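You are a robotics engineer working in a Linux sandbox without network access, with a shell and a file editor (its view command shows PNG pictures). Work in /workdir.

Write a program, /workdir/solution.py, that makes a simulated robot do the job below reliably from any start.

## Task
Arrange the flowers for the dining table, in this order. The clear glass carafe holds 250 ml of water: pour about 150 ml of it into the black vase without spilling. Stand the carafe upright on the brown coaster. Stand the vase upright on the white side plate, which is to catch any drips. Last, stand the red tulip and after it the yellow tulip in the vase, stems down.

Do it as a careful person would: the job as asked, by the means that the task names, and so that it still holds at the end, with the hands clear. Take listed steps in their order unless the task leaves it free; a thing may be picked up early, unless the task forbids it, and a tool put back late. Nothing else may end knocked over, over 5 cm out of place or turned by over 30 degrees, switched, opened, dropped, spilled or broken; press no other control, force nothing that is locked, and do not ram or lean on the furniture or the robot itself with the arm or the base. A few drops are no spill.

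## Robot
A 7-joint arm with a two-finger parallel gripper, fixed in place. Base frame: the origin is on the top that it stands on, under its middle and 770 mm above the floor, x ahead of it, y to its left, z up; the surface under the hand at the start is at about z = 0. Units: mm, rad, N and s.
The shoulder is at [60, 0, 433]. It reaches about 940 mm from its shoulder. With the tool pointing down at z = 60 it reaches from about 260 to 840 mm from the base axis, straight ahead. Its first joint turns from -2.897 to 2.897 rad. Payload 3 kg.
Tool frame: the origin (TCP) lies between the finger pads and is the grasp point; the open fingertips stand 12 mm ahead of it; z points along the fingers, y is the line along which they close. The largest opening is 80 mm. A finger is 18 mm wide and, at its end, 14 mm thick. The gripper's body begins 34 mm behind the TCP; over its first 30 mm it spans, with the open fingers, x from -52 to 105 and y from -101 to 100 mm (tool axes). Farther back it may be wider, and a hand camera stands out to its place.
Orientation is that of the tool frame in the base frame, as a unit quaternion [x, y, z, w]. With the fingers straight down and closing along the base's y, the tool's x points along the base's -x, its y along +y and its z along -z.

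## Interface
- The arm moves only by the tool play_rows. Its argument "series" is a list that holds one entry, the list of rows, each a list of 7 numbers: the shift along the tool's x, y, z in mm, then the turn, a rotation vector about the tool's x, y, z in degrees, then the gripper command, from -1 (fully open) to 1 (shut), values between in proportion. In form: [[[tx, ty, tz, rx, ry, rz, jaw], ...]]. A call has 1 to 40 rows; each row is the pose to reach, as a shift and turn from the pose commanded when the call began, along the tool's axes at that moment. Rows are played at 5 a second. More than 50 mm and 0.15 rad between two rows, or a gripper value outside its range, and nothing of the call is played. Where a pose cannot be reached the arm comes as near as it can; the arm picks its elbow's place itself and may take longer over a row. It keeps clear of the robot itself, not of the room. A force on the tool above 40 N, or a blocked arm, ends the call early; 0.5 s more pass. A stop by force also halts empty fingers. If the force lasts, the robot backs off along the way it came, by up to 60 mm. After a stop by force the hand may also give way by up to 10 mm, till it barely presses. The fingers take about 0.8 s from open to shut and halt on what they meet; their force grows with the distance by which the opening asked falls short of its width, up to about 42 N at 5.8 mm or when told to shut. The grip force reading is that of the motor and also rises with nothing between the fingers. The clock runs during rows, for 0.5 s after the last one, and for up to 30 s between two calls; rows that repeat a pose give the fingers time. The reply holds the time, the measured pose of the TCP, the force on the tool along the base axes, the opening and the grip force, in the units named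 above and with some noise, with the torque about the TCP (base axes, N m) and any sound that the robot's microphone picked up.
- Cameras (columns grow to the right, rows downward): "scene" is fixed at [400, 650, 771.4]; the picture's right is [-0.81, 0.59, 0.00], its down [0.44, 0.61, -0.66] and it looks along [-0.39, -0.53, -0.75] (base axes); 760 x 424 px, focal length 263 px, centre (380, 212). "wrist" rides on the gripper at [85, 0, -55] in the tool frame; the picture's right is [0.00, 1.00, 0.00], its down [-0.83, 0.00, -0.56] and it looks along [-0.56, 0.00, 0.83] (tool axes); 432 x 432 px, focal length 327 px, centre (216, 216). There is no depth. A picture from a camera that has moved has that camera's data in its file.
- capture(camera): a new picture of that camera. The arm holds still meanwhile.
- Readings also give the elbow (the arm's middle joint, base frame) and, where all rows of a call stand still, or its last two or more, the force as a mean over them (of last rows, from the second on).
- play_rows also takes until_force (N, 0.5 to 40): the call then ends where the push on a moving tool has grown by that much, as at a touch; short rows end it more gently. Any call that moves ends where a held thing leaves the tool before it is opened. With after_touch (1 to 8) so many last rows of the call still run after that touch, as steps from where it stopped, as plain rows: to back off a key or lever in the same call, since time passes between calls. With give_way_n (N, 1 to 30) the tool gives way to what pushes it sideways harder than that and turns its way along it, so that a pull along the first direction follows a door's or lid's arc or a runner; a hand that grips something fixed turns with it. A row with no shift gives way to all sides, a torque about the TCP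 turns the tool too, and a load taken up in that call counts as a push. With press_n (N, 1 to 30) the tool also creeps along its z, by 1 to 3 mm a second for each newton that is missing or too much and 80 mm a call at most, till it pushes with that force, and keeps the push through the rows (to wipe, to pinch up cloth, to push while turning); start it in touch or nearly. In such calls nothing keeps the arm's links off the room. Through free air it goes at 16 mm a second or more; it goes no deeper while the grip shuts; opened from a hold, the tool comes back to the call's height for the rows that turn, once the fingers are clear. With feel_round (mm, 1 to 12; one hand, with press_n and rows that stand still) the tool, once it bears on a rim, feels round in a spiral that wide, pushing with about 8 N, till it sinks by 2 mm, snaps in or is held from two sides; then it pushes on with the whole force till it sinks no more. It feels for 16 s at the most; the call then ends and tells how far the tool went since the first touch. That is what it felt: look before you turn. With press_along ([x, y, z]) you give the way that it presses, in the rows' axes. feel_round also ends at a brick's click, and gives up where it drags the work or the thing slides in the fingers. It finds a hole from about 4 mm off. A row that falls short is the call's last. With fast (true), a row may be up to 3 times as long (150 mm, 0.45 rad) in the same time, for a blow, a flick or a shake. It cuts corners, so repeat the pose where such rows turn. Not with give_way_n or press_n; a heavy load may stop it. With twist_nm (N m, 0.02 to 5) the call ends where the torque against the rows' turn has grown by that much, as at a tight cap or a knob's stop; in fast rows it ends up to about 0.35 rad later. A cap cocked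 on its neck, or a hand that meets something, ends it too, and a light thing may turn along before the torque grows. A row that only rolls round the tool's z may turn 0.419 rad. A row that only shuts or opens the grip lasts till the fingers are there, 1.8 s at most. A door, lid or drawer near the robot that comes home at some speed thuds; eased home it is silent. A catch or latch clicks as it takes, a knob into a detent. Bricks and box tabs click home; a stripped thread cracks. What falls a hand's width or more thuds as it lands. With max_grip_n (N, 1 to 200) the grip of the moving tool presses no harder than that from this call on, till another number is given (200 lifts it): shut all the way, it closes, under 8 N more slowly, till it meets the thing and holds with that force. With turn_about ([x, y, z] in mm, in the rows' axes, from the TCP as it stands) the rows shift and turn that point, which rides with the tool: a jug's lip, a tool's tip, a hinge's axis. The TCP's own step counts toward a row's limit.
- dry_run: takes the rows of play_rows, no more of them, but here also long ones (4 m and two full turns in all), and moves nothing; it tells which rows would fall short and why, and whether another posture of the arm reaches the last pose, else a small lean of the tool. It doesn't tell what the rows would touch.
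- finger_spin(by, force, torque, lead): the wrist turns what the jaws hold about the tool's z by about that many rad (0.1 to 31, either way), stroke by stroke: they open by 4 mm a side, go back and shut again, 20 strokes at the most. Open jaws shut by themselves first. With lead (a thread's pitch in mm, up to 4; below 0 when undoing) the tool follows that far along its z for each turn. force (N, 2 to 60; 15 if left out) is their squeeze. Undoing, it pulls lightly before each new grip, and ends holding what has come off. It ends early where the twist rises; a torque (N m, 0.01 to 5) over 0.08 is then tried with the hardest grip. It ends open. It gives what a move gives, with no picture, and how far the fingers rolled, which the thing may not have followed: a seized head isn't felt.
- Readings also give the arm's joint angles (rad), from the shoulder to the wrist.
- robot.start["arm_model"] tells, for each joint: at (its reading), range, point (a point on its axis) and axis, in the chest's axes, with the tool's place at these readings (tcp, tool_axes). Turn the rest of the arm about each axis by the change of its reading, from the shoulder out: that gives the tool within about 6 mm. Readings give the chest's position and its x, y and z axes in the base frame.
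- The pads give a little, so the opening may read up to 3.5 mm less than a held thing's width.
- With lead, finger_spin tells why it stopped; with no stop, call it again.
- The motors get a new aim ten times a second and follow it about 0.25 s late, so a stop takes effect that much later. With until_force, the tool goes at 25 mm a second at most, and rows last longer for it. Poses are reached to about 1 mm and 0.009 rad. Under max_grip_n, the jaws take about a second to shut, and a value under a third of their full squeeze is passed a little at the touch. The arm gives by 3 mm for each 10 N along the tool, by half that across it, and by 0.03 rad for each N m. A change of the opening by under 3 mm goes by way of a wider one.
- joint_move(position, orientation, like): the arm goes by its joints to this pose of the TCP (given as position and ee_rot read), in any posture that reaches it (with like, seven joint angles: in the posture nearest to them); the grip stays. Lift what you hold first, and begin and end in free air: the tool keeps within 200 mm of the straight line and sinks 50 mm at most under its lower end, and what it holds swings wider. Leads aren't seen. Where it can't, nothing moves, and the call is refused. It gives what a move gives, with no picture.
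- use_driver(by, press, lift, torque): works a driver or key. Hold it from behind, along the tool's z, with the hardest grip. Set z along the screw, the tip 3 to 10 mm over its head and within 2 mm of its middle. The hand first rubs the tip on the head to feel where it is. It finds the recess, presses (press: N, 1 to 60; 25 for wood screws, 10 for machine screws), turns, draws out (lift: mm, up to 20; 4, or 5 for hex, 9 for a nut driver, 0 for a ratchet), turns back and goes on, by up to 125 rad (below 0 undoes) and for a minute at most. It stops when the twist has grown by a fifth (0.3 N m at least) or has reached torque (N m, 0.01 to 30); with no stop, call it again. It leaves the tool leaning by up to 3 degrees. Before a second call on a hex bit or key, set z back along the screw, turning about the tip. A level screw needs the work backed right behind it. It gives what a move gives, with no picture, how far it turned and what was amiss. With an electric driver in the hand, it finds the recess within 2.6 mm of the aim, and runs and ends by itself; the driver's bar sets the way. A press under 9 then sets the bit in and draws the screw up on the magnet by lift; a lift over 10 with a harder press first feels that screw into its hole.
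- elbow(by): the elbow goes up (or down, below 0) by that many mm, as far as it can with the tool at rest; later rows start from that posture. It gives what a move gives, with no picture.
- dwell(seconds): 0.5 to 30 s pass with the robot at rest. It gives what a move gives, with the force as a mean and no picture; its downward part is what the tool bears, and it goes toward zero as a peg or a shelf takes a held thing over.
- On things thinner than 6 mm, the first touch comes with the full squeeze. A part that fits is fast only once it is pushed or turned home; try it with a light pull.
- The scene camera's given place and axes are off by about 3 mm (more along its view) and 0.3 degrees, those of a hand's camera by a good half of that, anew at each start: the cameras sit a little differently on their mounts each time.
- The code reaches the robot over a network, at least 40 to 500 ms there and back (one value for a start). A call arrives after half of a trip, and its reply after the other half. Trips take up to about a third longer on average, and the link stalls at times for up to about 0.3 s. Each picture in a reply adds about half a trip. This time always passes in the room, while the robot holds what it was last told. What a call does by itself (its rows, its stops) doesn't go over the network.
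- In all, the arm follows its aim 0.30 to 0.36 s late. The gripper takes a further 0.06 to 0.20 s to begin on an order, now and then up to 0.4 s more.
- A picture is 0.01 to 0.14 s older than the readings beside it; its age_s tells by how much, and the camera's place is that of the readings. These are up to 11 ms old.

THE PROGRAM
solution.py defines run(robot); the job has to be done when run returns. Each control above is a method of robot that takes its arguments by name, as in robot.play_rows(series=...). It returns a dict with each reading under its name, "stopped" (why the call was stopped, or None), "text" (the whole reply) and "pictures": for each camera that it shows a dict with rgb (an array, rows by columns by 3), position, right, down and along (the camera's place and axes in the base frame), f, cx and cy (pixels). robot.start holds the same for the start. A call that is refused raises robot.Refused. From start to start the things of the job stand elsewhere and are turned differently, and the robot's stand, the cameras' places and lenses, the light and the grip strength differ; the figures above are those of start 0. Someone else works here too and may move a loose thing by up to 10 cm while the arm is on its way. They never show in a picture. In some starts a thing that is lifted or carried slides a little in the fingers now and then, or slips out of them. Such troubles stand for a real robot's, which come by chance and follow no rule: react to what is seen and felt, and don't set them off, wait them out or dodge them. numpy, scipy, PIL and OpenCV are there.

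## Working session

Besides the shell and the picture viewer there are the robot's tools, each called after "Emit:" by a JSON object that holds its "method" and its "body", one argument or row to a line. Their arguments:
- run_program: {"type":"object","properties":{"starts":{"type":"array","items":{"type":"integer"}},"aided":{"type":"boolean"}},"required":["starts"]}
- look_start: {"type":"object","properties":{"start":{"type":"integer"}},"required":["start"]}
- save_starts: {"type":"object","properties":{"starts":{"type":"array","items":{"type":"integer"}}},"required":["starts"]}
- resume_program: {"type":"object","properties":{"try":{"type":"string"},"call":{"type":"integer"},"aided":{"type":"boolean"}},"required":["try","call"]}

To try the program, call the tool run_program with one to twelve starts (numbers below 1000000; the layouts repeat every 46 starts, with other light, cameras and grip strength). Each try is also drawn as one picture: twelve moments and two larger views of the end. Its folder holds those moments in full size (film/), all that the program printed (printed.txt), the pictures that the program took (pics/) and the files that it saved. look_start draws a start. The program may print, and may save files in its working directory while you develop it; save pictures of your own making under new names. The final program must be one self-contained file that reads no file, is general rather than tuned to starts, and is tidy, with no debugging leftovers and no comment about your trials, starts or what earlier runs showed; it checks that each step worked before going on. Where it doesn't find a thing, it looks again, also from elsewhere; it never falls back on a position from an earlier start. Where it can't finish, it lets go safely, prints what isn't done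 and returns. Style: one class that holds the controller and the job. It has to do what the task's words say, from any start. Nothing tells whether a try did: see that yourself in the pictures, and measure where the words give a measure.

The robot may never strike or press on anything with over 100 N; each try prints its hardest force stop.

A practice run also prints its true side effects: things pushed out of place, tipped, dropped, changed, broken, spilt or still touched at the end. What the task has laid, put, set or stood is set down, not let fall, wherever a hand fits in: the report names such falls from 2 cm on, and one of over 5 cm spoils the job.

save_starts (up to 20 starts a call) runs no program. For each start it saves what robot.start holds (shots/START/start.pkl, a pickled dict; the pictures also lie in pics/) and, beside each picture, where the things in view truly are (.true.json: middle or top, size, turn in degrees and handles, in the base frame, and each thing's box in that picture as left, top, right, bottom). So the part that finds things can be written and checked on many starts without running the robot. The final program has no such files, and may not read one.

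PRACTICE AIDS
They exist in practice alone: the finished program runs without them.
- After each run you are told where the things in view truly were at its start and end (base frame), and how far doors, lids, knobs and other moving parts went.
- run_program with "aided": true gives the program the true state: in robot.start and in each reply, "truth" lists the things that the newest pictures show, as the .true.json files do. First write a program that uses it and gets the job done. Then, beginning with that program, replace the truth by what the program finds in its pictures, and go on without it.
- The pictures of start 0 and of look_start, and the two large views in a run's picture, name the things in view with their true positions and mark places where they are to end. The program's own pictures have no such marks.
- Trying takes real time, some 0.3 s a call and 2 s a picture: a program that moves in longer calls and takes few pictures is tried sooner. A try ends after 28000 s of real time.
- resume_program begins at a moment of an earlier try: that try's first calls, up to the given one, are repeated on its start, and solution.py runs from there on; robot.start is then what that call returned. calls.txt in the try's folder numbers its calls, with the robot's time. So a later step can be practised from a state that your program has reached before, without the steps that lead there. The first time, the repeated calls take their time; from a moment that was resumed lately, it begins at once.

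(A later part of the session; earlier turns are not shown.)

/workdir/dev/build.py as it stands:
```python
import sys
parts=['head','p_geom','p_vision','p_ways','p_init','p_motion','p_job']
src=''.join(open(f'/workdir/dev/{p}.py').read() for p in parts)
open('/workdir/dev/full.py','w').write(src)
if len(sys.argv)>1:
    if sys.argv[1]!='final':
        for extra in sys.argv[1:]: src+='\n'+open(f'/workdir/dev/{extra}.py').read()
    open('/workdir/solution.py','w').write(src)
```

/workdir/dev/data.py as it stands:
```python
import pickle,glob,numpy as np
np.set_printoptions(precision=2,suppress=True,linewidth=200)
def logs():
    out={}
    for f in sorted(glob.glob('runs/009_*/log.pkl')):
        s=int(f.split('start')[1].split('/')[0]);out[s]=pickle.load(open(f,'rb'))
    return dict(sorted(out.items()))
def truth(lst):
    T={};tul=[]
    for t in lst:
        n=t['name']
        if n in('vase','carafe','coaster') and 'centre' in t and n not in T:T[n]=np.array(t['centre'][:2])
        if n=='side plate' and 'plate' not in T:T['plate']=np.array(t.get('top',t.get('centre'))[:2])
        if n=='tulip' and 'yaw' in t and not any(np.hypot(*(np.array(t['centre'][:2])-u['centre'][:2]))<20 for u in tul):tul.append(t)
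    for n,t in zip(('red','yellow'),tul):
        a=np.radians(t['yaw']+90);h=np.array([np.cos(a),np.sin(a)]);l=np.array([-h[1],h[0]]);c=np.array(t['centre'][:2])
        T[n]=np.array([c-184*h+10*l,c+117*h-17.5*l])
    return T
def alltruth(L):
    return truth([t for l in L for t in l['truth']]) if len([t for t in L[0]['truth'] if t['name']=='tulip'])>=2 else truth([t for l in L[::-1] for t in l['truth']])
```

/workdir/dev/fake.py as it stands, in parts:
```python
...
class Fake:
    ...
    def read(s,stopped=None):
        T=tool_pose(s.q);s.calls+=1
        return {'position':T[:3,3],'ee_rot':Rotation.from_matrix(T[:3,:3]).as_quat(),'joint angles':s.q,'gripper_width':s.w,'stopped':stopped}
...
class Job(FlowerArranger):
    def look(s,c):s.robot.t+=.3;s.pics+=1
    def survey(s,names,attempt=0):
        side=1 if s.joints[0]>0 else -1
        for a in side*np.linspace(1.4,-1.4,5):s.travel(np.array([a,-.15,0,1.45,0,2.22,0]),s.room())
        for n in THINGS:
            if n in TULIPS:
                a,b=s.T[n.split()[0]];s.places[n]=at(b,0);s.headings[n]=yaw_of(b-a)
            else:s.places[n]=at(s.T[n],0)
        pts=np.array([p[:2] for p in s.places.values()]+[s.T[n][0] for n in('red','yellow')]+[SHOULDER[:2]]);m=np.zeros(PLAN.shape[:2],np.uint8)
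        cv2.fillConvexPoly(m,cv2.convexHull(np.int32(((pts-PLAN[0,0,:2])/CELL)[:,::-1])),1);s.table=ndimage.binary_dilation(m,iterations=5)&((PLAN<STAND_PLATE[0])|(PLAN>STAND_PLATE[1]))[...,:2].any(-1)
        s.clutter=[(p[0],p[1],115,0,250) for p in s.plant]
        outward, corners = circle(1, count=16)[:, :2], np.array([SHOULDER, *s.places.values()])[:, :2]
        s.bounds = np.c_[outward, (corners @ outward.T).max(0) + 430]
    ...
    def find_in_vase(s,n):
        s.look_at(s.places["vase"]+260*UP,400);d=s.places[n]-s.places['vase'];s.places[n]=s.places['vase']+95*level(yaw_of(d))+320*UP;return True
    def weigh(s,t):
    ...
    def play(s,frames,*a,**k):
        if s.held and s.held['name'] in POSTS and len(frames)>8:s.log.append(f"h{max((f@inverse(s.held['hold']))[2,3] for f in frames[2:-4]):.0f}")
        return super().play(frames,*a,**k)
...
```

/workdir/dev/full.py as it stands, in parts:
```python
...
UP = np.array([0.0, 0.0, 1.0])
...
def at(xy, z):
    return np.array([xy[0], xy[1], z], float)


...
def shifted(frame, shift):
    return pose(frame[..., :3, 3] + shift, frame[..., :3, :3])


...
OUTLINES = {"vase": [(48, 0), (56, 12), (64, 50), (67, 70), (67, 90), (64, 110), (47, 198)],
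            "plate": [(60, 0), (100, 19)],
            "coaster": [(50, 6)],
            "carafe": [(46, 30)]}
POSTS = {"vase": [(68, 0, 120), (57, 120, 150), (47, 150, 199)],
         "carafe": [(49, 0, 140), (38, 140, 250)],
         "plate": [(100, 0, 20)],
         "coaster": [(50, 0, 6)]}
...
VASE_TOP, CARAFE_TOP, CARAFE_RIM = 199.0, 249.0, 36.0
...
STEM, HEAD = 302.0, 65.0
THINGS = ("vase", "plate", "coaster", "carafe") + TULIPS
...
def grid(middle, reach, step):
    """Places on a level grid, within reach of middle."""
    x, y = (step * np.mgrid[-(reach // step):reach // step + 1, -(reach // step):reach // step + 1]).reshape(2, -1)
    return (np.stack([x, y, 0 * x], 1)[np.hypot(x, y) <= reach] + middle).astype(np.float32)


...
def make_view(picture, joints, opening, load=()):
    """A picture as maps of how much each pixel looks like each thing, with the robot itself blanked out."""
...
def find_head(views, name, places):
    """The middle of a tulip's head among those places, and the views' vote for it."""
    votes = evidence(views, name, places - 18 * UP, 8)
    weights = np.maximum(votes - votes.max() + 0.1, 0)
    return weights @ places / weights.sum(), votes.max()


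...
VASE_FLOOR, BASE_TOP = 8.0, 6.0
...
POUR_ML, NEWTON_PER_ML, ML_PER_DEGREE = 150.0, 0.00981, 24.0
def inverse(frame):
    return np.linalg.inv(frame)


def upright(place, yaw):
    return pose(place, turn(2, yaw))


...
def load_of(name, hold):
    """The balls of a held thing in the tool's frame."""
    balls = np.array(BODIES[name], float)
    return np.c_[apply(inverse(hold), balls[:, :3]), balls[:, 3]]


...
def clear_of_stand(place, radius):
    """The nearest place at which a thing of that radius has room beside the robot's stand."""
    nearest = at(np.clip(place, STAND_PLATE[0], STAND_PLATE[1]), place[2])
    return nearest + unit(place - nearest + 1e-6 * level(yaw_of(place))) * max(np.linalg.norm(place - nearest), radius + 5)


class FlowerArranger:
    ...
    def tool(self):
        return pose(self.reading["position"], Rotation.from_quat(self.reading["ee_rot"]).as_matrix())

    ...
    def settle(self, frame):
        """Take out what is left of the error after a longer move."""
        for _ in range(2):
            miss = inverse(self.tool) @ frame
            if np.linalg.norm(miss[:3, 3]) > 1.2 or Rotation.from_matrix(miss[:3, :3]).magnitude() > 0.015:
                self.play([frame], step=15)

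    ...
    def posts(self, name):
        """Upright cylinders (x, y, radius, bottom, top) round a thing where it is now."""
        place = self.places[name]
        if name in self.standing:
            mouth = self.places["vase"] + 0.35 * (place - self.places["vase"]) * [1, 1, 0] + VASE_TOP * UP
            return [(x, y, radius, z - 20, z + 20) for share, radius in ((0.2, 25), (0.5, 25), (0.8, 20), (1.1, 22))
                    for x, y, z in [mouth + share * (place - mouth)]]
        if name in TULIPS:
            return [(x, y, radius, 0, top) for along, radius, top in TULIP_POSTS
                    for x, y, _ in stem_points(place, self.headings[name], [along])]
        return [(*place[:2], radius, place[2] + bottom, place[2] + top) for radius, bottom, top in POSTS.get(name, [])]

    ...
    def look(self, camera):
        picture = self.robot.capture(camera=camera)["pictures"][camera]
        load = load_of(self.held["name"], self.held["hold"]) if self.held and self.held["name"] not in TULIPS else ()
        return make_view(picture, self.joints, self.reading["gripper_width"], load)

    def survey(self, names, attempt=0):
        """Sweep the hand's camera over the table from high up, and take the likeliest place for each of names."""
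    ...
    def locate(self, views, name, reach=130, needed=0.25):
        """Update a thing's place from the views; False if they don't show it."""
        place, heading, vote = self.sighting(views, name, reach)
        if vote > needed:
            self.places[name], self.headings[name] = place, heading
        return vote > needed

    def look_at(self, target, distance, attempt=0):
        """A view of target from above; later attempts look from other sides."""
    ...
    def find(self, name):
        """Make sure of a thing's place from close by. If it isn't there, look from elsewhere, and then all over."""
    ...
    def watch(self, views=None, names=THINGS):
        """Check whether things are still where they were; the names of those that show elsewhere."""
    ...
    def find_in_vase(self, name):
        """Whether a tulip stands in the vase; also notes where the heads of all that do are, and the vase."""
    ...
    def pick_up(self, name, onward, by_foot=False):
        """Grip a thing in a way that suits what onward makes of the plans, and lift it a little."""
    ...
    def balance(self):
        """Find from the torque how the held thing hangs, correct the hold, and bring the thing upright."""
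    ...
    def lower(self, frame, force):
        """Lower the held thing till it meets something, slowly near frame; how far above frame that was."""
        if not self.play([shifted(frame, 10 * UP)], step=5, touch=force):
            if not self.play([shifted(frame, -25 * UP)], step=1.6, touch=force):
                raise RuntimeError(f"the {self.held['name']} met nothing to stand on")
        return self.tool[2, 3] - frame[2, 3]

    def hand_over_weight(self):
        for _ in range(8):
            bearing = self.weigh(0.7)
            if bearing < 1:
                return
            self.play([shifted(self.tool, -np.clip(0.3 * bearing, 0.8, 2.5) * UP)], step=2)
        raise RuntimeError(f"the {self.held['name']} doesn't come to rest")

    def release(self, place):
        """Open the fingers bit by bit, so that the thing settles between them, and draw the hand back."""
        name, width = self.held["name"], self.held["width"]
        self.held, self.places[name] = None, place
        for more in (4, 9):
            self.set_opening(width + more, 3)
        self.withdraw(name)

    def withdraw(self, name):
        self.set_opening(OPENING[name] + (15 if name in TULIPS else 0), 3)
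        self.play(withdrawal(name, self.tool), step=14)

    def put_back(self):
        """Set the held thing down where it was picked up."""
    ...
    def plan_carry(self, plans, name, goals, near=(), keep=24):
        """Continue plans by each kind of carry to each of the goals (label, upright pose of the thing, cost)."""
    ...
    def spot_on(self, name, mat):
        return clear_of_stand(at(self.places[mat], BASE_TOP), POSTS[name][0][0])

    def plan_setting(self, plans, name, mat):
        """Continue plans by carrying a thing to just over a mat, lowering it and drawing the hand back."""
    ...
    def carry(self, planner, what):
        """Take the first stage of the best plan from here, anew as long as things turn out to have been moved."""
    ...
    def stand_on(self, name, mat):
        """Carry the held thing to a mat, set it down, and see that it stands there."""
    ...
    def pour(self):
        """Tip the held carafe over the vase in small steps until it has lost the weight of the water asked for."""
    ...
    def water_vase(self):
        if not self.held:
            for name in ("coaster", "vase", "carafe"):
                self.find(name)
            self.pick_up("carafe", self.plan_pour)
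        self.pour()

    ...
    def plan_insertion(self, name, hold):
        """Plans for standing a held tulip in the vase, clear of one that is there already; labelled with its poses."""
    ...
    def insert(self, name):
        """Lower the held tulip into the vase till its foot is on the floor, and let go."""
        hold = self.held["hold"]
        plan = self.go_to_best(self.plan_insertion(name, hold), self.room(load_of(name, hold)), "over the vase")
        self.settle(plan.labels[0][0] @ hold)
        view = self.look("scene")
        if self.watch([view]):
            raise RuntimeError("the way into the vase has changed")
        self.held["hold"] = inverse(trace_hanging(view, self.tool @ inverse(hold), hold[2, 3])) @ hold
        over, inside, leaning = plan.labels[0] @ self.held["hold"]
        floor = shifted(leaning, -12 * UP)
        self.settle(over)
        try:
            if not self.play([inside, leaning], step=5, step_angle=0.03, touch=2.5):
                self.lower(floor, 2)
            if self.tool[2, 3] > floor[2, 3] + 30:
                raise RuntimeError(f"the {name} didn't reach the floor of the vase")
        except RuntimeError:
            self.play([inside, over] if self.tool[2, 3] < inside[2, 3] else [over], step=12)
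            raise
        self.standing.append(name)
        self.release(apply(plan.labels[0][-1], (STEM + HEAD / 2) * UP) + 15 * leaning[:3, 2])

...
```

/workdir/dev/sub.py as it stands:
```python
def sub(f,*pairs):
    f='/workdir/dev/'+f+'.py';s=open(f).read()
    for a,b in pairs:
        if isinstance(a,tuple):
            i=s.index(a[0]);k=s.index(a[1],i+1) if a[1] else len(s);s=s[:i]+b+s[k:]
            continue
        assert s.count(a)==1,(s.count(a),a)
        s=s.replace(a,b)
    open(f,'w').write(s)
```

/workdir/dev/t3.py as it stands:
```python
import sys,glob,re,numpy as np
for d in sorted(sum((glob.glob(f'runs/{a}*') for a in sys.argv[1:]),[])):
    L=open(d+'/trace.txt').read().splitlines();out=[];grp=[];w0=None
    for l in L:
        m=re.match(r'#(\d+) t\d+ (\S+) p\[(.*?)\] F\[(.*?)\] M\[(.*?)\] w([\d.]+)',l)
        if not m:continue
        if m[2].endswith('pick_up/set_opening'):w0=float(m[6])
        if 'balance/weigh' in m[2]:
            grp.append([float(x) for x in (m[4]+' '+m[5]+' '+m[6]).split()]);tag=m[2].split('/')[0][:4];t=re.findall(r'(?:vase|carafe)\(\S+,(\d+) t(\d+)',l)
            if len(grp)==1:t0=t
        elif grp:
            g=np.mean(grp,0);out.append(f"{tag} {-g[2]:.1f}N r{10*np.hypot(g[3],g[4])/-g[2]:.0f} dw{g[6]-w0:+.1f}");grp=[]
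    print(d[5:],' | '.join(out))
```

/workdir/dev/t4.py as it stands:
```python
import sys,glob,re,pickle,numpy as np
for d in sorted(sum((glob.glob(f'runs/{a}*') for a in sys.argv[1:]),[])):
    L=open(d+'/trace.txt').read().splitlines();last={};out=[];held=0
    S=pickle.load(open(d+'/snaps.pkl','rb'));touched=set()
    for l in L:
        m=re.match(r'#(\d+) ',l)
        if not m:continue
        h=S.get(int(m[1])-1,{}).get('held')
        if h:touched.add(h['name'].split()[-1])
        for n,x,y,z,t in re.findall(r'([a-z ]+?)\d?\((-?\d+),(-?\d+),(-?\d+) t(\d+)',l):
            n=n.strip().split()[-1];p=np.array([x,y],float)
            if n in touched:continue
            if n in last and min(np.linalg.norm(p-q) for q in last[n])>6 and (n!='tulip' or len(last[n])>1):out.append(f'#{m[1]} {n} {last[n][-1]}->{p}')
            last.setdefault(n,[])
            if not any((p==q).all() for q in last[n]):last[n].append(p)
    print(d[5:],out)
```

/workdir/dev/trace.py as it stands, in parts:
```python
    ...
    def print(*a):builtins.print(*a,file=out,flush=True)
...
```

```bash
cd /workdir/dev; grep -h -A0 "LOC vase" ../runs/014_start{5,9,15}/trace.txt | tail -12; cat > e2.py <<'EOF'
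from sub import sub
sub('head',("from collections import namedtuple","from collections import Counter, namedtuple"))
sub('p_init',('''        self.covered = []       # the mats that something stands on
''',''))
sub('p_vision',
('''THINGS = ("vase", "plate", "coaster", "carafe") + TULIPS
''','''THINGS = ("vase", "plate", "coaster", "carafe") + TULIPS
MATS = {"carafe": "coaster", "vase": "plate"}
'''),
("(edge + edge.mean(1, keepdims=True)) / 2))","(edge + edge.mean(1, keepdims=True)) / 2), 0.2)"))
sub('p_ways',
('''CENTRE_OF_MASS = {"carafe": 85.0, "vase": 76.0}
''','''CENTRE_OF_MASS = {"carafe": 85.0, "vase": 76.0}
FIRST_WEIGHT = {"carafe": 7.5, "vase": 8.0}
'''),
("radius + 5)","radius + 1)"))
sub('p_motion',
('''                self.places[name] = at(below, 0)
''','''                self.places[name] = at(below, 0)
            self.withdraw(name)
'''))
sub('p_job',
(("    def look(","    def survey("),'''    def look(self, camera, blank=None):
        """A view from a camera, without the robot and without a round thing that is held or named as blank."""
        picture, load = self.robot.capture(camera=camera)["pictures"][camera], ()
        if blank:
            load = load_of(blank, inverse(upright(self.places[blank], 0.0)) @ self.tool)
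        elif self.held and self.held["name"] not in TULIPS:
            load = load_of(self.held["name"], self.held["hold"])
        return make_view(picture, self.joints, self.reading["gripper_width"], load)

'''),
("self.survey([name], attempt)","self.survey([other for other in THINGS if other == name or other not in self.places], attempt)"),
(("    def watch(","            place = self.places[name]\n            middle"),'''    def watch(self, views=None, names=None):
        """Check whether things are still where they were; the names of those that show elsewhere."""
        views, moved = views or [self.look("scene")], []
        for name in names or [name for name in self.places if name not in self.standing and not self.covered(name)]:
'''),
(("    def find_in_vase(","    # ------------------------------------------------------------ picking"),'''    def find_in_vase(self, name):
        """Whether a tulip stands in the vase; also notes which others do, where their heads are, and the vase."""
        heads = grid(np.zeros(3), 150, 4)
        heads[:, 2] = VASE_FLOOR + np.sqrt((STEM + HEAD / 2) ** 2 - 1.7 * (heads ** 2).sum(1))
        views, expected = [], [tulip for tulip in TULIPS if tulip in (name, *self.standing)]
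        for attempt in range(3):
            views.append(self.look_at(self.places["vase"] + 260 * UP, 400, attempt))
            if not attempt:
                self.locate(views, "vase", 15)
                views.append(self.look("scene"))
                self.watch(views[1:])
            found = {tulip: find_head(views, tulip, self.places["vase"] + heads) for tulip in expected}
            seen = {tulip: place for tulip, (place, vote) in found.items() if vote > 0.9}
            if len(seen) == len(expected):
                break
        self.places = {other: place for other, place in self.places.items() if other not in self.standing} | seen
        self.standing = list(seen)
        return name in seen

    def covered(self, mat):
        """Whether this is a mat with something on it."""
        return mat in MATS.values() and mat in self.places and any(
            np.linalg.norm((self.places[name] - self.places[mat])[:2]) < POSTS[name][0][0] + POSTS[mat][0][0] - 20
            for name in MATS if name in self.places)

    def spot_for(self, name):
        """Where a thing is to stand on its mat."""
        return clear_of_stand(at(self.places[MATS[name]], BASE_TOP), max(OUTLINES[name])[0])

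    def on_mat(self, name):
        return {name, MATS[name]} <= set(self.places) and np.linalg.norm(self.places[name] - self.spot_for(name)) < 18

'''),
('''        if weight < 3:
            raise RuntimeError(f"the {name} doesn't hang in the fingers")
        thing = self.tool @ inverse(self.held["hold"])
''','''        thing = self.tool @ inverse(self.held["hold"])
        if weight < FIRST_WEIGHT[name] + (1 if name == "vase" else -1) * self.poured * NEWTON_PER_ML - 1:
            self.hand_over_weight()
            self.release(at(thing[:3, 3], 0))
            raise RuntimeError(f"the {name} has slid down in the fingers")
'''),
(("    def spot_on(","        def way_out"),'''    def plan_setting(self, plans, name):
        """Continue plans by carrying a thing to just over its mat, lowering it and drawing the hand back."""
        goals = [(yaw, upright(self.spot_for(name) + 30 * UP, yaw), 0) for yaw in np.arange(0, 2 * np.pi, np.pi / 8)]

'''),
("self.plan_carry(plans, name, goals, [mat]), way_out","self.plan_carry(plans, name, goals, [MATS[name]]), way_out"),
(("    def stand_on(","    # ------------------------------------------------------------ the job"),'''    def stand_on_mat(self, name):
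        """Carry the held thing to its mat, set it down, and see that it stands there."""
        plan = self.carry(lambda plans: self.plan_setting(plans, name), f"the {MATS[name]}")
        self.balance()
        spot = self.spot_for(name)
        goal = upright(spot, plan.labels[0]) @ self.held["hold"]
        self.settle(shifted(goal, 30 * UP))
        self.lower(goal, 3)
        self.hand_over_weight()
        self.release(spot)
        self.find(name)
        self.watch([self.look("wrist", name)], [MATS[name]])
        if not self.on_mat(name):
            raise RuntimeError(f"the {name} stands off the middle of the {MATS[name]}")

'''),
('self.plan_setting(plans, "carafe", "coaster")','self.plan_setting(plans, "carafe")'),
(("    def water_vase(","    def plan_insertion("),'''    def water_vase(self, name):
        if not self.held:
            for needed in ("coaster", "vase", name):
                if not self.covered(needed):
                    self.find(needed)
            self.pick_up(name, self.plan_pour)
        self.pour()

    def move_to_mat(self, name):
        if not self.held:
            self.find(name)
            if self.on_mat(name):
                return
            if not self.covered(MATS[name]):
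                self.find(MATS[name])
            self.pick_up(name, lambda plans: self.plan_setting(plans, name))
        self.stand_on_mat(name)

'''),
(("    def attempt(","def run(robot)"),'''    def open_steps(self):
        """What remains to be done by all that is known: the words for each step, its method and the thing it handles."""
        steps = [(f"pour {POUR_ML:.0f} ml of water into the vase", self.water_vase, "carafe")] * (self.poured < POUR_ML - 20)
        steps += [(f"stand the {name} on the {mat}", self.move_to_mat, name)
                  for name, mat in MATS.items() if not self.on_mat(name)]
        return steps + [(f"stand the {name} in the vase", self.put_in_vase, name)
                        for name in TULIPS if name not in self.standing]

    def attempt(self, words, step, name):
        try:
            step(name)
        except RuntimeError as trouble:
            print(f"trying to {words}: {trouble}")

    def run(self):
        tries = Counter()
        while self.open_steps():
            words, step, name = next(entry for entry in self.open_steps() if not self.held or entry[2] == self.held["name"])
            tries[words] += 1
            if tries[words] > 5:
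                break
            self.attempt(words, step, name)
        if self.held:
            self.attempt(f"put the {self.held['name']} back", self.put_back, self.held["name"])
        left = "; ".join(words for words, _, _ in self.open_steps())
        print(f"not done: {left}" if left else "all done")


'''),
('''    def put_back(self):
        """Set the held thing down where it was picked up."""
        name, hold, frame = self.held["name"], self.held["hold"], self.held["from"]
''','''    def put_back(self, name):
        """Set the held thing down where it was picked up."""
        hold, frame = self.held["hold"], self.held["from"]
'''))
EOF
python3 e2.py; cd ..; python3 --version; python3 dev/build.py
```

```text
--
  LOC vase [ 461.7 -307.5    0. ] 0 v0.75 
--
  LOC vase [ 454.4 -429.8    0. ] 0 v0.71 
--
  LOC vase [ 453.3 -427.7    0. ] 0 v0.73 
--
  LOC vase [  58.6 -298.3    6. ] 0 v0.63 
--
  LOC vase [  59.2 -298.5    6. ] 0 v0.69 
--
  LOC vase [  61.2 -300.1    6. ] 0 v0.58 
Python 3.13.15
```

```bash
cd /workdir/dev; cat > e3.py <<'EOF'
from sub import sub
sub('p_job',
('''        steps = [(f"pour {POUR_ML:.0f} ml of water into the vase", self.water_vase, "carafe")] * (self.poured < POUR_ML - 20)
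''','''        steps = []
        if self.poured < POUR_ML - 20:
            steps.append((f"pour {POUR_ML:.0f} ml of water into the vase", self.water_vase, "carafe"))
'''),
('''            self.play([inside, over] if self.tool[2, 3] < inside[2, 3] else [over], step=12)
            raise
''','''            if self.held:
                self.play([inside, over] if self.tool[2, 3] < inside[2, 3] else [over], step=12)
            raise
'''))
sub('p_motion',
('''            mouth = self.places["vase"] + 0.35 * (place - self.places["vase"]) * [1, 1, 0] + VASE_TOP * UP
''','''            vase = self.places.get("vase", at(place, 0))
            mouth = vase + 0.35 * (place - vase) * [1, 1, 0] + VASE_TOP * UP
'''))
s=open('fake.py').read()
s=s.replace("def look(s,c):","def look(s,*c):").replace("    def survey(s,names,attempt=0):","    def survey(s,names,attempt=0):\n        s.asked=names")
s=s.replace("s.look_at(s.places[\"vase\"]+260*UP,400);d=","s.look_at(s.places[\"vase\"]+260*UP,400);d=")
open('fake.py','w').write(s)
EOF
python3 e3.py; cd ..; python3 dev/build.py; python3 dev/fake.py 4 14 31 24 2>&1 | cut -c1-200
```

```text
 4   24s sim 373s calls 127 pics 46 cara 0.31 h42 h173 h221 h42 vase 0.33 h42 red 0.69 red 0.28 the 0.20 yell 0.96 yell 0.63 the 0.55 | all done
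14   25s sim 333s calls 101 pics 36 cara 0.88 h42 h173 h221 h42 vase 0.49 h42 red 0.37 the 0.20 yell 0.81 the 0.56 | all done
31   13s sim 318s calls 95 pics 36 cara 0.27 h42 h173 h221 h42 vase 0.53 h42 red 0.29 the 0.20 yell 0.80 the 0.56 | all done
24   12s sim 314s calls 95 pics 36 cara 0.28 h42 h173 h221 h42 vase 0.38 h42 red 0.28 the 0.20 yell 0.64 the 0.56 | all done
```

```bash
cd /workdir; python3 dev/build.py trace
```

```text
(no output)
```

Emit:
{"method": "run_program", "body": {
  "starts": [12,13,16,17,18,19,20,21],
  "aided": true
}}

```text
start 12: the program ran to its end; ended at 490 s after 250 calls; force stops 0; side effects: none; picture: runs/016_start12/film.png
truly, at the start (base frame, mm): carafe middle [648.0, 101.0, 125.0], turned 160.0 degrees; vase middle [348.0, 255.0, 100.0], turned -110.0 degrees; coaster middle [493.0, 509.0, 3.0], turned 49.0 degrees; tulip middle [298.0, -170.0, 8.0], turned -135.0 degrees; vase top [348.0, 255.0, 8.0], turned -110.0 degrees; tulip middle [219.0, -248.0, 9.0], turned -135.0 degrees
truly, at the end (base frame, mm): carafe middle [428.0, 475.0, 128.0], turned -122.0 degrees; vase middle [59.0, 303.0, 106.0], turned -34.0 degrees; coaster middle [503.0, 522.0, 3.0], turned 50.0 degrees; tulip middle [66.0, 281.0, 183.0], turned -29.0 degrees; tulip middle [46.0, 280.0, 184.0], turned -90.0 degrees
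poured 135 ml
trying to stand the carafe on the coaster: the carafe has slid down in the fingers
trying to stand the vase on the plate: the vase stands off the middle of the plate
all done

start 13: the program ran to its end; ended at 587 s after 266 calls; force stops 0; side effects: none; picture: runs/016_start13/film.png
truly, at the start (base frame, mm): carafe middle [634.0, -128.0, 125.0], turned 67.0 degrees; vase middle [494.0, -62.0, 100.0], turned -44.0 degrees; coaster middle [511.0, 334.0, 3.0], turned -52.0 degrees; side plate top [255.0, 249.0, 6.0], turned 80.0 degrees; tulip middle [439.0, -312.0, 8.0], turned -135.0 degrees; tulip middle [361.0, -390.0, 9.0], turned -135.0 degrees
truly, at the end (base frame, mm): carafe middle [512.0, 339.0, 131.0], turned 74.0 degrees; vase middle [258.0, 250.0, 106.0], turned 40.0 degrees; coaster middle [510.0, 333.0, 3.0], turned -52.0 degrees; tulip middle [270.0, 231.0, 183.0], turned -24.0 degrees; tulip middle [237.0, 231.0, 194.0], turned -157.0 degrees
poured 135 ml
trying to stand the carafe on the coaster: the carafe stands off the middle of the coaster
all done

start 16: the program ran to its end; ended at 503 s after 212 calls; force stops 0; side effects: none; picture: runs/016_start16/film.png
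truly, at the start (base frame, mm): carafe middle [256.0, 688.0, 125.0], turned -149.0 degrees; vase middle [305.0, 527.0, 100.0], turned 99.0 degrees; coaster middle [129.0, 413.0, 3.0], turned 48.0 degrees; side plate top [359.0, 87.0, 6.0], turned -70.0 degrees; tulip middle [510.0, 531.0, 8.0], turned 0.0 degrees; vase top [305.0, 527.0, 8.0], turned 99.0 degrees; tulip middle [621.0, 531.0, 9.0], turned 0.0 degrees
truly, at the end (base frame, mm): carafe middle [124.0, 417.0, 131.0], turned -147.0 degrees; vase middle [360.0, 87.0, 106.0], turned 109.0 degrees; coaster middle [130.0, 413.0, 3.0], turned 48.0 degrees; tulip middle [359.0, 64.0, 182.0], turned -69.0 degrees; tulip middle [388.0, 79.0, 194.0], turned -77.0 degrees
poured 147 ml
all done

start 17: the program ran to its end; ended at 443 s after 198 calls; force stops 0; side effects: none; picture: runs/016_start17/film.png
truly, at the start (base frame, mm): carafe middle [492.0, 243.0, 125.0], turned -97.0 degrees; vase middle [331.0, 253.0, 100.0], turned 162.0 degrees; coaster middle [268.0, 461.0, 3.0], turned 130.0 degrees; side plate top [-2.0, 336.0, 6.0], turned -160.0 degrees; tulip middle [481.0, 90.0, 8.0], turned -90.0 degrees; tulip middle [481.0, -21.0, 9.0], turned -90.0 degrees
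truly, at the end (base frame, mm): carafe middle [271.0, 460.0, 131.0], turned -36.0 degrees; vase middle [-1.0, 332.0, 106.0], turned -144.0 degrees; coaster middle [267.0, 462.0, 3.0], turned 130.0 degrees; side plate top [-2.0, 336.0, 6.0], turned -160.0 degrees; tulip middle [15.0, 316.0, 182.0], turned -16.0 degrees; vase top [-1.0, 332.0, 14.0], turned -144.0 degrees; tulip middle [-14.0, 307.0, 195.0], turned -123.0 degrees
poured 145 ml
all done

start 18: the program ran to its end; ended at 448 s after 214 calls; force stops 0; side effects: none; picture: runs/016_start18/film.png
truly, at the start (base frame, mm): carafe middle [138.0, 575.0, 125.0], turned -70.0 degrees; vase middle [212.0, 387.0, 100.0], turned 51.0 degrees; coaster middle [15.0, 418.0, 3.0], turned 81.0 degrees; side plate top [323.0, 83.0, 6.0], turned 87.0 degrees; tulip middle [460.0, 581.0, 8.0], turned 0.0 degrees; tulip middle [571.0, 581.0, 9.0], turned 0.0 degrees
truly, at the end (base frame, mm): carafe middle [16.0, 418.0, 131.0], turned -101.0 degrees; vase middle [324.0, 81.0, 106.0], turned 45.0 degrees; coaster middle [14.0, 418.0, 3.0], turned 81.0 degrees; side plate top [323.0, 83.0, 6.0], turned 87.0 degrees; tulip middle [327.0, 58.0, 182.0], turned -52.0 degrees; vase top [324.0, 81.0, 14.0], turned 45.0 degrees; tulip middle [299.0, 69.0, 195.0], turned -156.0 degrees
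poured 156 ml
all done

start 19: the program ran to its end; ended at 379 s after 190 calls; force stops 0; side effects: none; picture: runs/016_start19/film.png
truly, at the start (base frame, mm): carafe middle [726.0, -155.0, 125.0], turned 115.0 degrees; vase middle [464.0, -114.0, 100.0], turned 54.0 degrees; coaster middle [589.0, 172.0, 3.0], turned -26.0 degrees; side plate top [293.0, 197.0, 6.0], turned -180.0 degrees; tulip middle [439.0, -312.0, 8.0], turned -135.0 degrees; tulip middle [361.0, -390.0, 9.0], turned -135.0 degrees
truly, at the end (base frame, mm): carafe middle [593.0, 174.0, 131.0], turned 139.0 degrees; vase middle [293.0, 198.0, 106.0], turned 112.0 degrees; coaster middle [589.0, 172.0, 3.0], turned -26.0 degrees; side plate top [293.0, 197.0, 6.0], turned -180.0 degrees; tulip middle [305.0, 178.0, 183.0], turned -19.0 degrees; vase top [293.0, 198.0, 14.0], turned 112.0 degrees; tulip middle [279.0, 173.0, 194.0], turned -114.0 degrees
poured 154 ml
all done

start 20: the program ran to its end; ended at 413 s after 197 calls; force stops 0; side effects: none; picture: runs/016_start20/film.png
truly, at the start (base frame, mm): carafe middle [783.0, -30.0, 125.0], turned -94.0 degrees; vase middle [501.0, -151.0, 100.0], turned -46.0 degrees; coaster middle [760.0, 210.0, 3.0], turned -159.0 degrees; side plate top [426.0, 64.0, 6.0], turned 120.0 degrees; tulip middle [439.0, -312.0, 8.0], turned -135.0 degrees; tulip middle [361.0, -390.0, 9.0], turned -135.0 degrees
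truly, at the end (base frame, mm): carafe middle [759.0, 217.0, 131.0], turned -79.0 degrees; vase middle [424.0, 63.0, 106.0], turned -31.0 degrees; coaster middle [760.0, 209.0, 3.0], turned -159.0 degrees; side plate top [426.0, 64.0, 6.0], turned 120.0 degrees; tulip middle [423.0, 41.0, 183.0], turned -52.0 degrees; vase top [424.0, 63.0, 14.0], turned -31.0 degrees; tulip middle [405.0, 46.0, 185.0], turned 176.0 degrees
poured 141 ml
all done

start 21: the program ran to its end; ended at 449 s after 199 calls; force stops 0; side effects: none; picture: runs/016_start21/film.png
truly, at the start (base frame, mm): carafe middle [577.0, -158.0, 125.0], turned 9.0 degrees; vase middle [481.0, 110.0, 100.0], turned -103.0 degrees; coaster middle [586.0, 328.0, 3.0], turned 170.0 degrees; side plate top [326.0, 408.0, 6.0], turned 41.0 degrees; tulip middle [439.0, -312.0, 8.0], turned -135.0 degrees; vase top [481.0, 110.0, 8.0], turned -103.0 degrees; tulip middle [361.0, -390.0, 9.0], turned -135.0 degrees
truly, at the end (base frame, mm): carafe middle [584.0, 330.0, 131.0], turned 72.0 degrees; vase middle [329.0, 406.0, 106.0], turned -59.0 degrees; coaster middle [587.0, 328.0, 3.0], turned 170.0 degrees; side plate top [326.0, 408.0, 6.0], turned 41.0 degrees; tulip middle [351.0, 393.0, 184.0], turned -18.0 degrees; vase top [329.0, 406.0, 14.0], turned -59.0 degrees; tulip middle [349.0, 418.0, 184.0], turned 11.0 degrees
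poured 143 ml
all done
```

```bash
cd /workdir; python3 dev/t4.py 016 | cut -c1-250; python3 dev/t3.py 016;  awk '/^#4[0-9] /,/^#165 /' runs/016_start12/trace.txt | grep -v "balance/weigh" | cut -c1-210 | sed 's/stopped in row.*asked;[^(]*  / TOUCH /'
```

```text
016_start12 ['#105 coaster [494. 509.]->[503. 522.]']
016_start13 []
016_start16 []
016_start17 []
016_start18 []
016_start19 []
016_start20 []
016_start21 []
016_start12 pick 7.6N r5 dw-1.3 | pour 7.5N r6 dw+14.1 | stan -3.8N r-10 dw+11.0 | pick 9.5N r35 dw+0.3 | stan 9.3N r36 dw+1.0 | pick 9.3N r42 dw+0.3 | stan 9.4N r39 dw+0.4
016_start13 pick 7.6N r3 dw+0.0 | pour 7.6N r10 dw+13.9 | stan 6.2N r35 dw+11.9 | pick 6.1N r7 dw+0.0 | stan 6.1N r4 dw-0.2 | pick 9.4N r42 dw-0.0 | stan 9.3N r41 dw+0.1
016_start16 pick 7.6N r6 dw-1.3 | pour 7.6N r1 dw-1.3 | stan 6.2N r1 dw-1.3 | pick 9.4N r42 dw-0.1 | stan 9.3N r43 dw-0.1
016_start17 pick 7.5N r1 dw+0.0 | pour 7.6N r2 dw+0.0 | stan 6.1N r8 dw-0.5 | pick 9.5N r44 dw-0.3 | stan 9.4N r45 dw-0.3
016_start18 pick 7.6N r5 dw-1.2 | pour 7.4N r3 dw-1.2 | stan 6.1N r2 dw-1.3 | pick 9.5N r35 dw+0.5 | stan 9.5N r36 dw+0.9
016_start19 pick 7.5N r2 dw+0.0 | pour 7.7N r2 dw+0.0 | stan 6.1N r1 dw-0.1 | pick 9.4N r40 dw-0.0 | stan 9.3N r40 dw-0.1
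016_start20 pick 7.6N r0 dw-0.0 | pour 7.5N r1 dw-0.0 | stan 6.2N r3 dw-0.4 | pick 9.5N r40 dw-0.0 | stan 9.2N r39 dw-0.0
016_start21 pick 7.7N r3 dw+0.1 | pour 7.5N r3 dw+0.1 | stan 6.1N r4 dw-0.4 | pick 9.5N r43 dw-0.2 | stan 9.5N r43 dw-0.2
#46 t65 balance/settle/play p[521.3 302.9 288. ] F[-1.1  0.4 -7.7] M[-1.  0.  0.] w70.4   carafe(519,306,180 t1)
#47 t66 balance/settle/play p[522.3 304.  288.6] F[-0.3  0.  -7.6] M[-4. -6. -4.] w70.4   carafe(519,307,180 t2)
#48 t72 pour/tip_to/play p[450.9 282.3 287.8] F[-0.7  0.9 -7.6] M[-42.  85.   3.] w68.5   carafe(527,327,238 t63)
#49 t92 water_vase/pour/weigh p[451.1 282.2 287.7] F[ 0.   0.  -7.5] M[-50.  86.   3.] w68.5  
#50 PIC15 scene water_vase/pour/watch
  LOC coaster [398.2 562.9   0. ] 0 v0.00 
#51 t94 pour/tip_to/play p[418.5 269.4 288.9] F[-0.5 -0.1 -7.6] M[-50.  89.  -2.] w68.5   carafe(500,316,252 t70)
#52 t96 pour/tip_to/play p[418.2 267.4 287. ] F[-0.2 -0.3 -7.8] M[-50.  90.  -1.] w68.5   carafe(502,314,253 t72)
#53 t100 water_vase/pour/weigh p[418.2 267.4 287.1] F[ 0.1  0.1 -7.5] M[-49.  91.   1.] w68.5  
#54 t104 pour/weigh_out/weigh p[418.2 267.4 287.1] F[ 0.2  0.  -7.4] M[-50.  94.  -2.] w68.5  
#55 t106 pour/tip_to/play p[417.  268.3 286.5] F[-0.3 -0.2 -6.8] M[-44.  89.   5.] w68.5   carafe(501,316,257 t75)
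#56 t109 water_vase/pour/weigh p[417.  268.3 287.3] F[ 0.1  0.1 -7.5] M[-50.  90.  -3.] w68.5  
#57 t113 pour/weigh_out/weigh p[417.  268.3 287.3] F[ 0.1  0.1 -7.5] M[-50.  91.   2.] w68.5  
#58 t115 pour/tip_to/play p[413.5 266.3 288.8] F[-0.2  0.  -8.4] M[-49.  94.   3.] w68.5   carafe(498,314,262 t76)
#59 t118 water_vase/pour/weigh p[414.  266.3 288.7] F[-0.1 -0.  -7.7] M[-50.  92.  -1.] w68.5   carafe(499,314,262 t76)
#60 t122 pour/weigh_out/weigh p[414.  266.3 288.7] F[-0.  -0.1 -7.4] M[-57.  93.   0.] w68.5  
#61 t124 pour/tip_to/play p[413.8 265.7 288. ] F[ 1.2 -0.1 -7.9] M[-53.  90.   1.] w68.5   carafe(500,314,264 t78)
#62 t127 water_vase/pour/weigh p[413.8 265.7 288.1] F[-0.1  0.1 -7.6] M[-48.  94.  -2.] w68.5  
#63 t131 pour/weigh_out/weigh p[413.8 265.7 288.1] F[ 0.1  0.  -7.6] M[-51.  96.   1.] w68.5  
#64 t133 pour/tip_to/play p[413.4 265.6 288. ] F[ 0.  -0.8 -8.2] M[-51.  90.  -1.] w68.5   carafe(500,314,267 t80)
#65 t136 water_vase/pour/weigh p[413.4 265.7 288. ] F[ 0.1  0.  -7.5] M[-50.  94.   1.] w68.5  
#66 t140 pour/weigh_out/weigh p[413.4 265.7 288. ] F[ 0.  -0.1 -7.5] M[-52.  89.  -5.] w68.5  
#67 t142 pour/tip_to/play p[411.2 264.6 287.9] F[ 0.3 -0.2 -7.9] M[-52.  94.  -2.] w68.5   carafe(498,313,271 t82)
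#68 t145 water_vase/pour/weigh p[411.1 264.7 287.9] F[-0.1 -0.1 -7.5] M[-53.  92.   2.] w68.5   carafe(498,314,271 t82)
#69 t149 pour/weigh_out/weigh p[411.1 264.7 287.9] F[ 0.1  0.  -7.6] M[-54.  94.   2.] w68.5  
#70 t151 pour/tip_to/play p[408.7 265.5 288.2] F[-0.5  0.2 -8.4] M[-48.  91.   1.] w68.5   carafe(496,315,275 t84)
#71 t154 water_vase/pour/weigh p[408.7 265.5 288.2] F[-0.   0.2 -7.5] M[-52.  95.  -2.] w68.5  
#72 t158 pour/weigh_out/weigh p[408.7 265.5 288.2] F[-0.   0.1 -7.5] M[-53.  95.  -2.] w68.5  
#73 t160 pour/tip_to/play p[407.7 262.9 287.5] F[-0.7  0.2 -7.3] M[-51.  92.   3.] w68.5   carafe(496,312,278 t86)
#74 t164 water_vase/pour/weigh p[407.7 262.9 287.5] F[ 0.   0.2 -7.6] M[-51.  90.   1.] w68.5  
#75 t167 pour/weigh_out/weigh p[407.7 262.9 287.5] F[-0.1  0.1 -7.6] M[-46.  87.  -1.] w68.5  
#76 t169 pour/tip_to/play p[405.9 263.4 288. ] F[ 0.2  0.  -7.9] M[-52.  92.  -1.] w68.5   carafe(494,313,281 t88)
#77 t173 water_vase/pour/weigh p[405.9 263.4 288. ] F[-0.1 -0.1 -7.6] M[-50.  93.   2.] w68.5  
#78 t176 pour/weigh_out/weigh p[405.9 263.4 288. ] F[ 0.   0.1 -7.5] M[-47.  87.   0.] w68.5  
#79 t178 pour/tip_to/play p[405.8 263.3 288.9] F[-0.3 -0.2 -7.7] M[-47.  88.   1.] w68.5   carafe(494,313,286 t90)
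#80 t182 water_vase/pour/weigh p[405.8 263.4 288.9] F[-0.1 -0.1 -7.2] M[-50.  86.  -2.] w68.5  
#81 t185 pour/weigh_out/weigh p[405.8 263.4 288.9] F[ 0.  -0.1 -7.2] M[-46.  88.   0.] w68.5  
#82 t187 pour/tip_to/play p[402.9 260.8 286.9] F[ 0.2  1.  -6.2] M[-47.  79.   0.] w68.5   carafe(491,311,287 t92) side plate(57,304,10 t0)
#83 t191 water_vase/pour/weigh p[402.9 260.9 287. ] F[ 0.1 -0.1 -6.9] M[-43.  81.   2.] w68.5  
#84 t194 pour/weigh_out/weigh p[402.9 260.9 287. ] F[ 0.1 -0.  -6.6] M[-40.  82.  -1.] w68.5  
#85 t196 pour/tip_to/play p[403.5 262.2 289.3] F[ 0.4  0.4 -6.8] M[-41.  78.   1.] w68.5   carafe(492,312,292 t94)
#86 t200 water_vase/pour/weigh p[403.5 262.2 289.4] F[-0.1 -0.1 -6.5] M[-43.  76.   0.] w68.5   carafe(492,312,293 t94)
#87 t203 pour/weigh_out/weigh p[403.5 262.2 289.4] F[-0.1 -0.1 -6.3] M[-38.  74.  -2.] w68.5   carafe(492,311,293 t94)
#88 t207 tip_back/tip_to/play p[452.  282.  287.5] F[-0.7 -0.1 -6.7] M[-39.  72.   3.] w68.5   carafe(528,326,238 t63)
#89 t227 pour/weigh_out/weigh p[452.  282.  287.9] F[ 0.  -0.  -6.2] M[-36.  65.   1.] w68.5   carafe(528,326,238 t62)
#90 t233 tip_back/tip_to/play p[509.7 305.3 286.8] F[-0.3 -0.7 -6.3] M[  8. -18.  -1.] w67.8   carafe(484,296,190 t14)
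poured 135 ml
#91 PIC16 scene stand_on_mat/carry/watch carafe(484,295,190 t14)
  LOC coaster [451.7 618.5   0. ] 0 v0.00 
#92 t237 stand_on_mat/carry/play p[493.  505.2 233.8] F[0.1 0.2 3.2] M[-1. -5.  0.] w67.7   carafe(469,492,137 t14)
#93 PIC17 scene stand_on_mat/carry/watch
  LOC coaster [505.4 521.    0. ] 0 v0.28 
#100 t245 balance/hand_over_weight/weigh p[492.8 505.1 233.6] F[-0.2 -0.   3.8] M[-1.  1. -3.] w67.3  
#101 t247 balance/release/set_opening p[492.9 505.  234. ] F[ 0.  -0.1 -4.7] M[  7. -17.  -2.] w67.2  
#102 t249 balance/release/set_opening p[492.9 504.9 234.1] F[-0.2 -0.3 -4.5] M[  3. -10.   1.] w67.3  
#103 t250 release/withdraw/set_opening p[492.7 504.8 234.1] F[-0.6 -0.3 -0.4] M[ 0. -2.  2.] w79.8   carafe(469,491,136 t11) coaster(494,509,3 t0)
#104 t253 release/withdraw/play p[532.4 409.4 276.4] F[-0.3 -0.1 -1. ] M[-1.  2.  3.] w79.8   carafe(432,464,131 t3) coaster(493,509,4 t1)
trying to stand the carafe on the coaster: the carafe has slid down in the fingers
#105 t256 look_at/go_to_best/travel p[388.8 205.7 372.1] F[ 0.4  0.  -0.4] M[-2.  1. -1.] w79.8   carafe(428,474,128 t5) coaster(503,522,4 t1)
#106 PIC18 wrist move_to_mat/find/look_at side plate(57,304,6 t0)
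  LOC vase [348.1 253.3   0. ] 0 v0.74 
#107 t258 look_at/go_to_best/travel p[129.8 305.4 341.6] F[-0.9 -0.3  0.6] M[-1. -1.  0.] w79.8   carafe(428,475,128 t5) coaster(503,522,3 t1) potted succulent(-129,492,112 t0)
#108 PIC19 wrist move_to_mat/find/look_at
  LOC plate [ 56.3 303.4   0. ] 0 v0.75 
#109 t262 pick_up/go_to_best/travel p[265.4 286.1 307.5] F[ 0.4 -0.3  0.3] M[1. 2. 0.] w79.8  
#110 t264 pick_up/go_to_best/travel p[392.  228.6 275.1] F[-0.7  0.2 -0.8] M[ 1.  1. -2.] w79.8  
#111 t266 move_to_mat/pick_up/set_opening p[392.  228.4 275.9] F[ 0.2 -0.1 -0. ] M[-1. -3. -2.] w39.9  
#112 PIC20 scene move_to_mat/pick_up/watch
  LOC carafe [449.4 501.5   0. ] 0 v0.07 
#113 PIC21 wrist attempt/move_to_mat/pick_up side plate(57,304,10 t0)
  LOC vase [348.8 255.4   0. ] 0 v0.75 
#114 t268 pick_up/reach_in/play p[391.7 230.6 224.9] F[-0.3 -0.5 -0.4] M[-2. -3.  1.] w39.9  
#115 t270 pick_up/reach_in/play p[382.6 235.9 186.5] F[ 0.3  0.9 -0.2] M[ 2. -5.  2.] w39.9  
#116 t272 move_to_mat/pick_up/set_opening p[382.5 235.9 186.7] F[-0.8 -0.2  0.5] M[-14. -23.   2.] w8.5  
#117 t274 move_to_mat/pick_up/play p[383.7 234.9 212.1] F[-0.8  0.3 -8.7] M[-16. -31.   2.] w8.8   vase(352,253,124 t2)
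#124 t282 balance/settle/play p[390.1 230.8 211.6] F[ 0.7 -0.5 -9.4] M[-19. -31.  -1.] w9.5   vase(357,250,124 t1)
#125 PIC22 scene stand_on_mat/carry/watch
  LOC carafe [365.4 494.    0. ] 0 v0.00 
#126 t287 stand_on_mat/carry/play p[ 85.1 330.4 222.8] F[ -0.8   0.3 -10. ] M[ 22. -24.   3.] w9.5   vase(58,306,134 t2)
#127 PIC23 scene stand_on_mat/carry/watch vase(58,305,134 t2)
  LOC plate [-67.7 291.4   0. ] 0 v0.00 
  LOC carafe [429.2 440.5   0. ] 0 v0.14 
#134 t295 balance/settle/play p[ 86.2 337.7 221. ] F[ 0.4  0.4 -6.9] M[ 19. -15.   5.] w8.4   vase(64,315,126 t6)
#135 t296 balance/settle/play p[ 86.9 337.5 220.4] F[ 0.   0.2 -9.3] M[ 19. -13.   0.] w6.4   vase(70,318,118 t10)
#136 t297 stand_on_mat/settle/play p[ 85.2 332.3 224.3] F[ 0.7 -0.4 -9.2] M[ 14. -13.  -3.] w6.4   vase(68,313,122 t10)
#137 t298 stand_on_mat/settle/play p[ 85.2 331.1 222.5] F[-0.1 -0.2 -9.2] M[ 18. -15.   0.] w6.4   vase(68,311,121 t10)
#138 t300 stand_on_mat/lower/play p[ 84.5 330.9 215.1] F[-0.1  0.6 -8.7] M[ 16. -13.   7.] w6.3  TOUCH va
#139 t301 stand_on_mat/hand_over_weight/weigh p[ 84.6 331.1 215.4] F[ 0.1 -0.2 -9.3] M[ 16. -15.  -5.] w6.3   vase(68,311,114 t10)
#140 t303 stand_on_mat/hand_over_weight/play p[ 84.7 331.3 214.7] F[ 0.   0.1 -3.9] M[ 17. -12.  -4.] w6.3   vase(68,311,113 t10) side plate(56,304,10 t0)
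#141 t304 stand_on_mat/hand_over_weight/weigh p[ 84.7 331.2 214.7] F[ 0.7  1.1 -4. ] M[ 15. -10.  -1.] w6.3   vase(67,311,113 t10)
#142 t305 stand_on_mat/hand_over_weight/play p[ 85.1 332.3 214.4] F[ 1.7  1.1 -0.1] M[ 5. -9.  1.] w6.3   vase(68,311,113 t9)
#143 t307 stand_on_mat/hand_over_weight/weigh p[ 85.  332.3 214.4] F[ 1.6  1.4 -0.9] M[ 0. -9.  1.] w6.3  
#144 t309 stand_on_mat/release/set_opening p[ 85.6 332.9 214.7] F[ 1.1  1.  -1.5] M[ 1. -3.  0.] w12.4   vase(69,313,112 t8)
#145 t310 stand_on_mat/release/set_opening p[ 85.1 332.  214.9] F[1.5 1.3 0.4] M[ 6. -5.  1.] w18.2   vase(70,313,112 t8)
#146 t312 release/withdraw/set_opening p[ 85.3 332.2 214.1] F[1.5 0.9 0.2] M[6. 0. 1.] w40.4   vase(74,317,109 t4)
#147 t315 release/withdraw/play p[ 93.3 340.6 310.4] F[-0.9 -1.2 -0.4] M[-3.  0.  4.] w40.2   vase(75,318,109 t4)
#148 t317 look_at/go_to_best/travel p[ 78.9 343.  382. ] F[-1.3 -0.6  0. ] M[1. 1. 4.] w40.2  
#149 PIC24 wrist stand_on_mat/find/look_at side plate(56,304,6 t0)
  LOC vase [ 73.7 316.9   6. ] 0 v0.70 
#150 PIC25 wrist attempt/move_to_mat/stand_on_mat
  LOC plate [-62.4 276.6   0. ] 0 v0.00 False
trying to stand the vase on the plate: the vase stands off the middle of the plate
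#151 t319 look_at/go_to_best/travel p[ 98.2 355.1 382.1] F[ 0.  -0.3 -0.7] M[-4. -4. -1.] w40.2  
#152 PIC26 wrist move_to_mat/find/look_at
  LOC vase [ 74.2 316.4   6. ] 0 v0.74 
#153 t323 pick_up/go_to_best/travel p[ 99.  359.4 282.2] F[ 0.8 -0.1 -0.3] M[ 0. -1. -4.] w40.2  
#154 t324 move_to_mat/pick_up/set_opening p[ 99.  359.4 282.2] F[-0.   0.  -0.1] M[0. 1. 2.] w40.2  
#155 PIC27 scene move_to_mat/pick_up/watch
  LOC carafe [429.9 438.    0. ] 0 v0.13 
#156 PIC28 wrist attempt/move_to_mat/pick_up side plate(56,304,10 t0)
  LOC vase [ 72.8 317.3   6. ] 0 v0.74 
#157 t327 pick_up/reach_in/play p[ 97.4 360.6 231.1] F[-0.6  0.6 -0.3] M[ 4.  2. -2.] w40.2  
#158 t329 pick_up/reach_in/play p[ 93.9 352.6 192.8] F[-0.2 -0.1 -0.3] M[ 1. -3. -2.] w40.2  
#159 t332 move_to_mat/pick_up/set_opening p[ 93.8 351.9 191.7] F[ 0.2 -0.4 -0.6] M[ 33. -13.   0.] w8.7   vase(75,315,108 t2)
#160 t334 move_to_mat/pick_up/play p[ 93.9 352.2 218.1] F[-0.8  0.4 -8.8] M[ 36. -14.   3.] w9.0   vase(76,316,134 t2)
```

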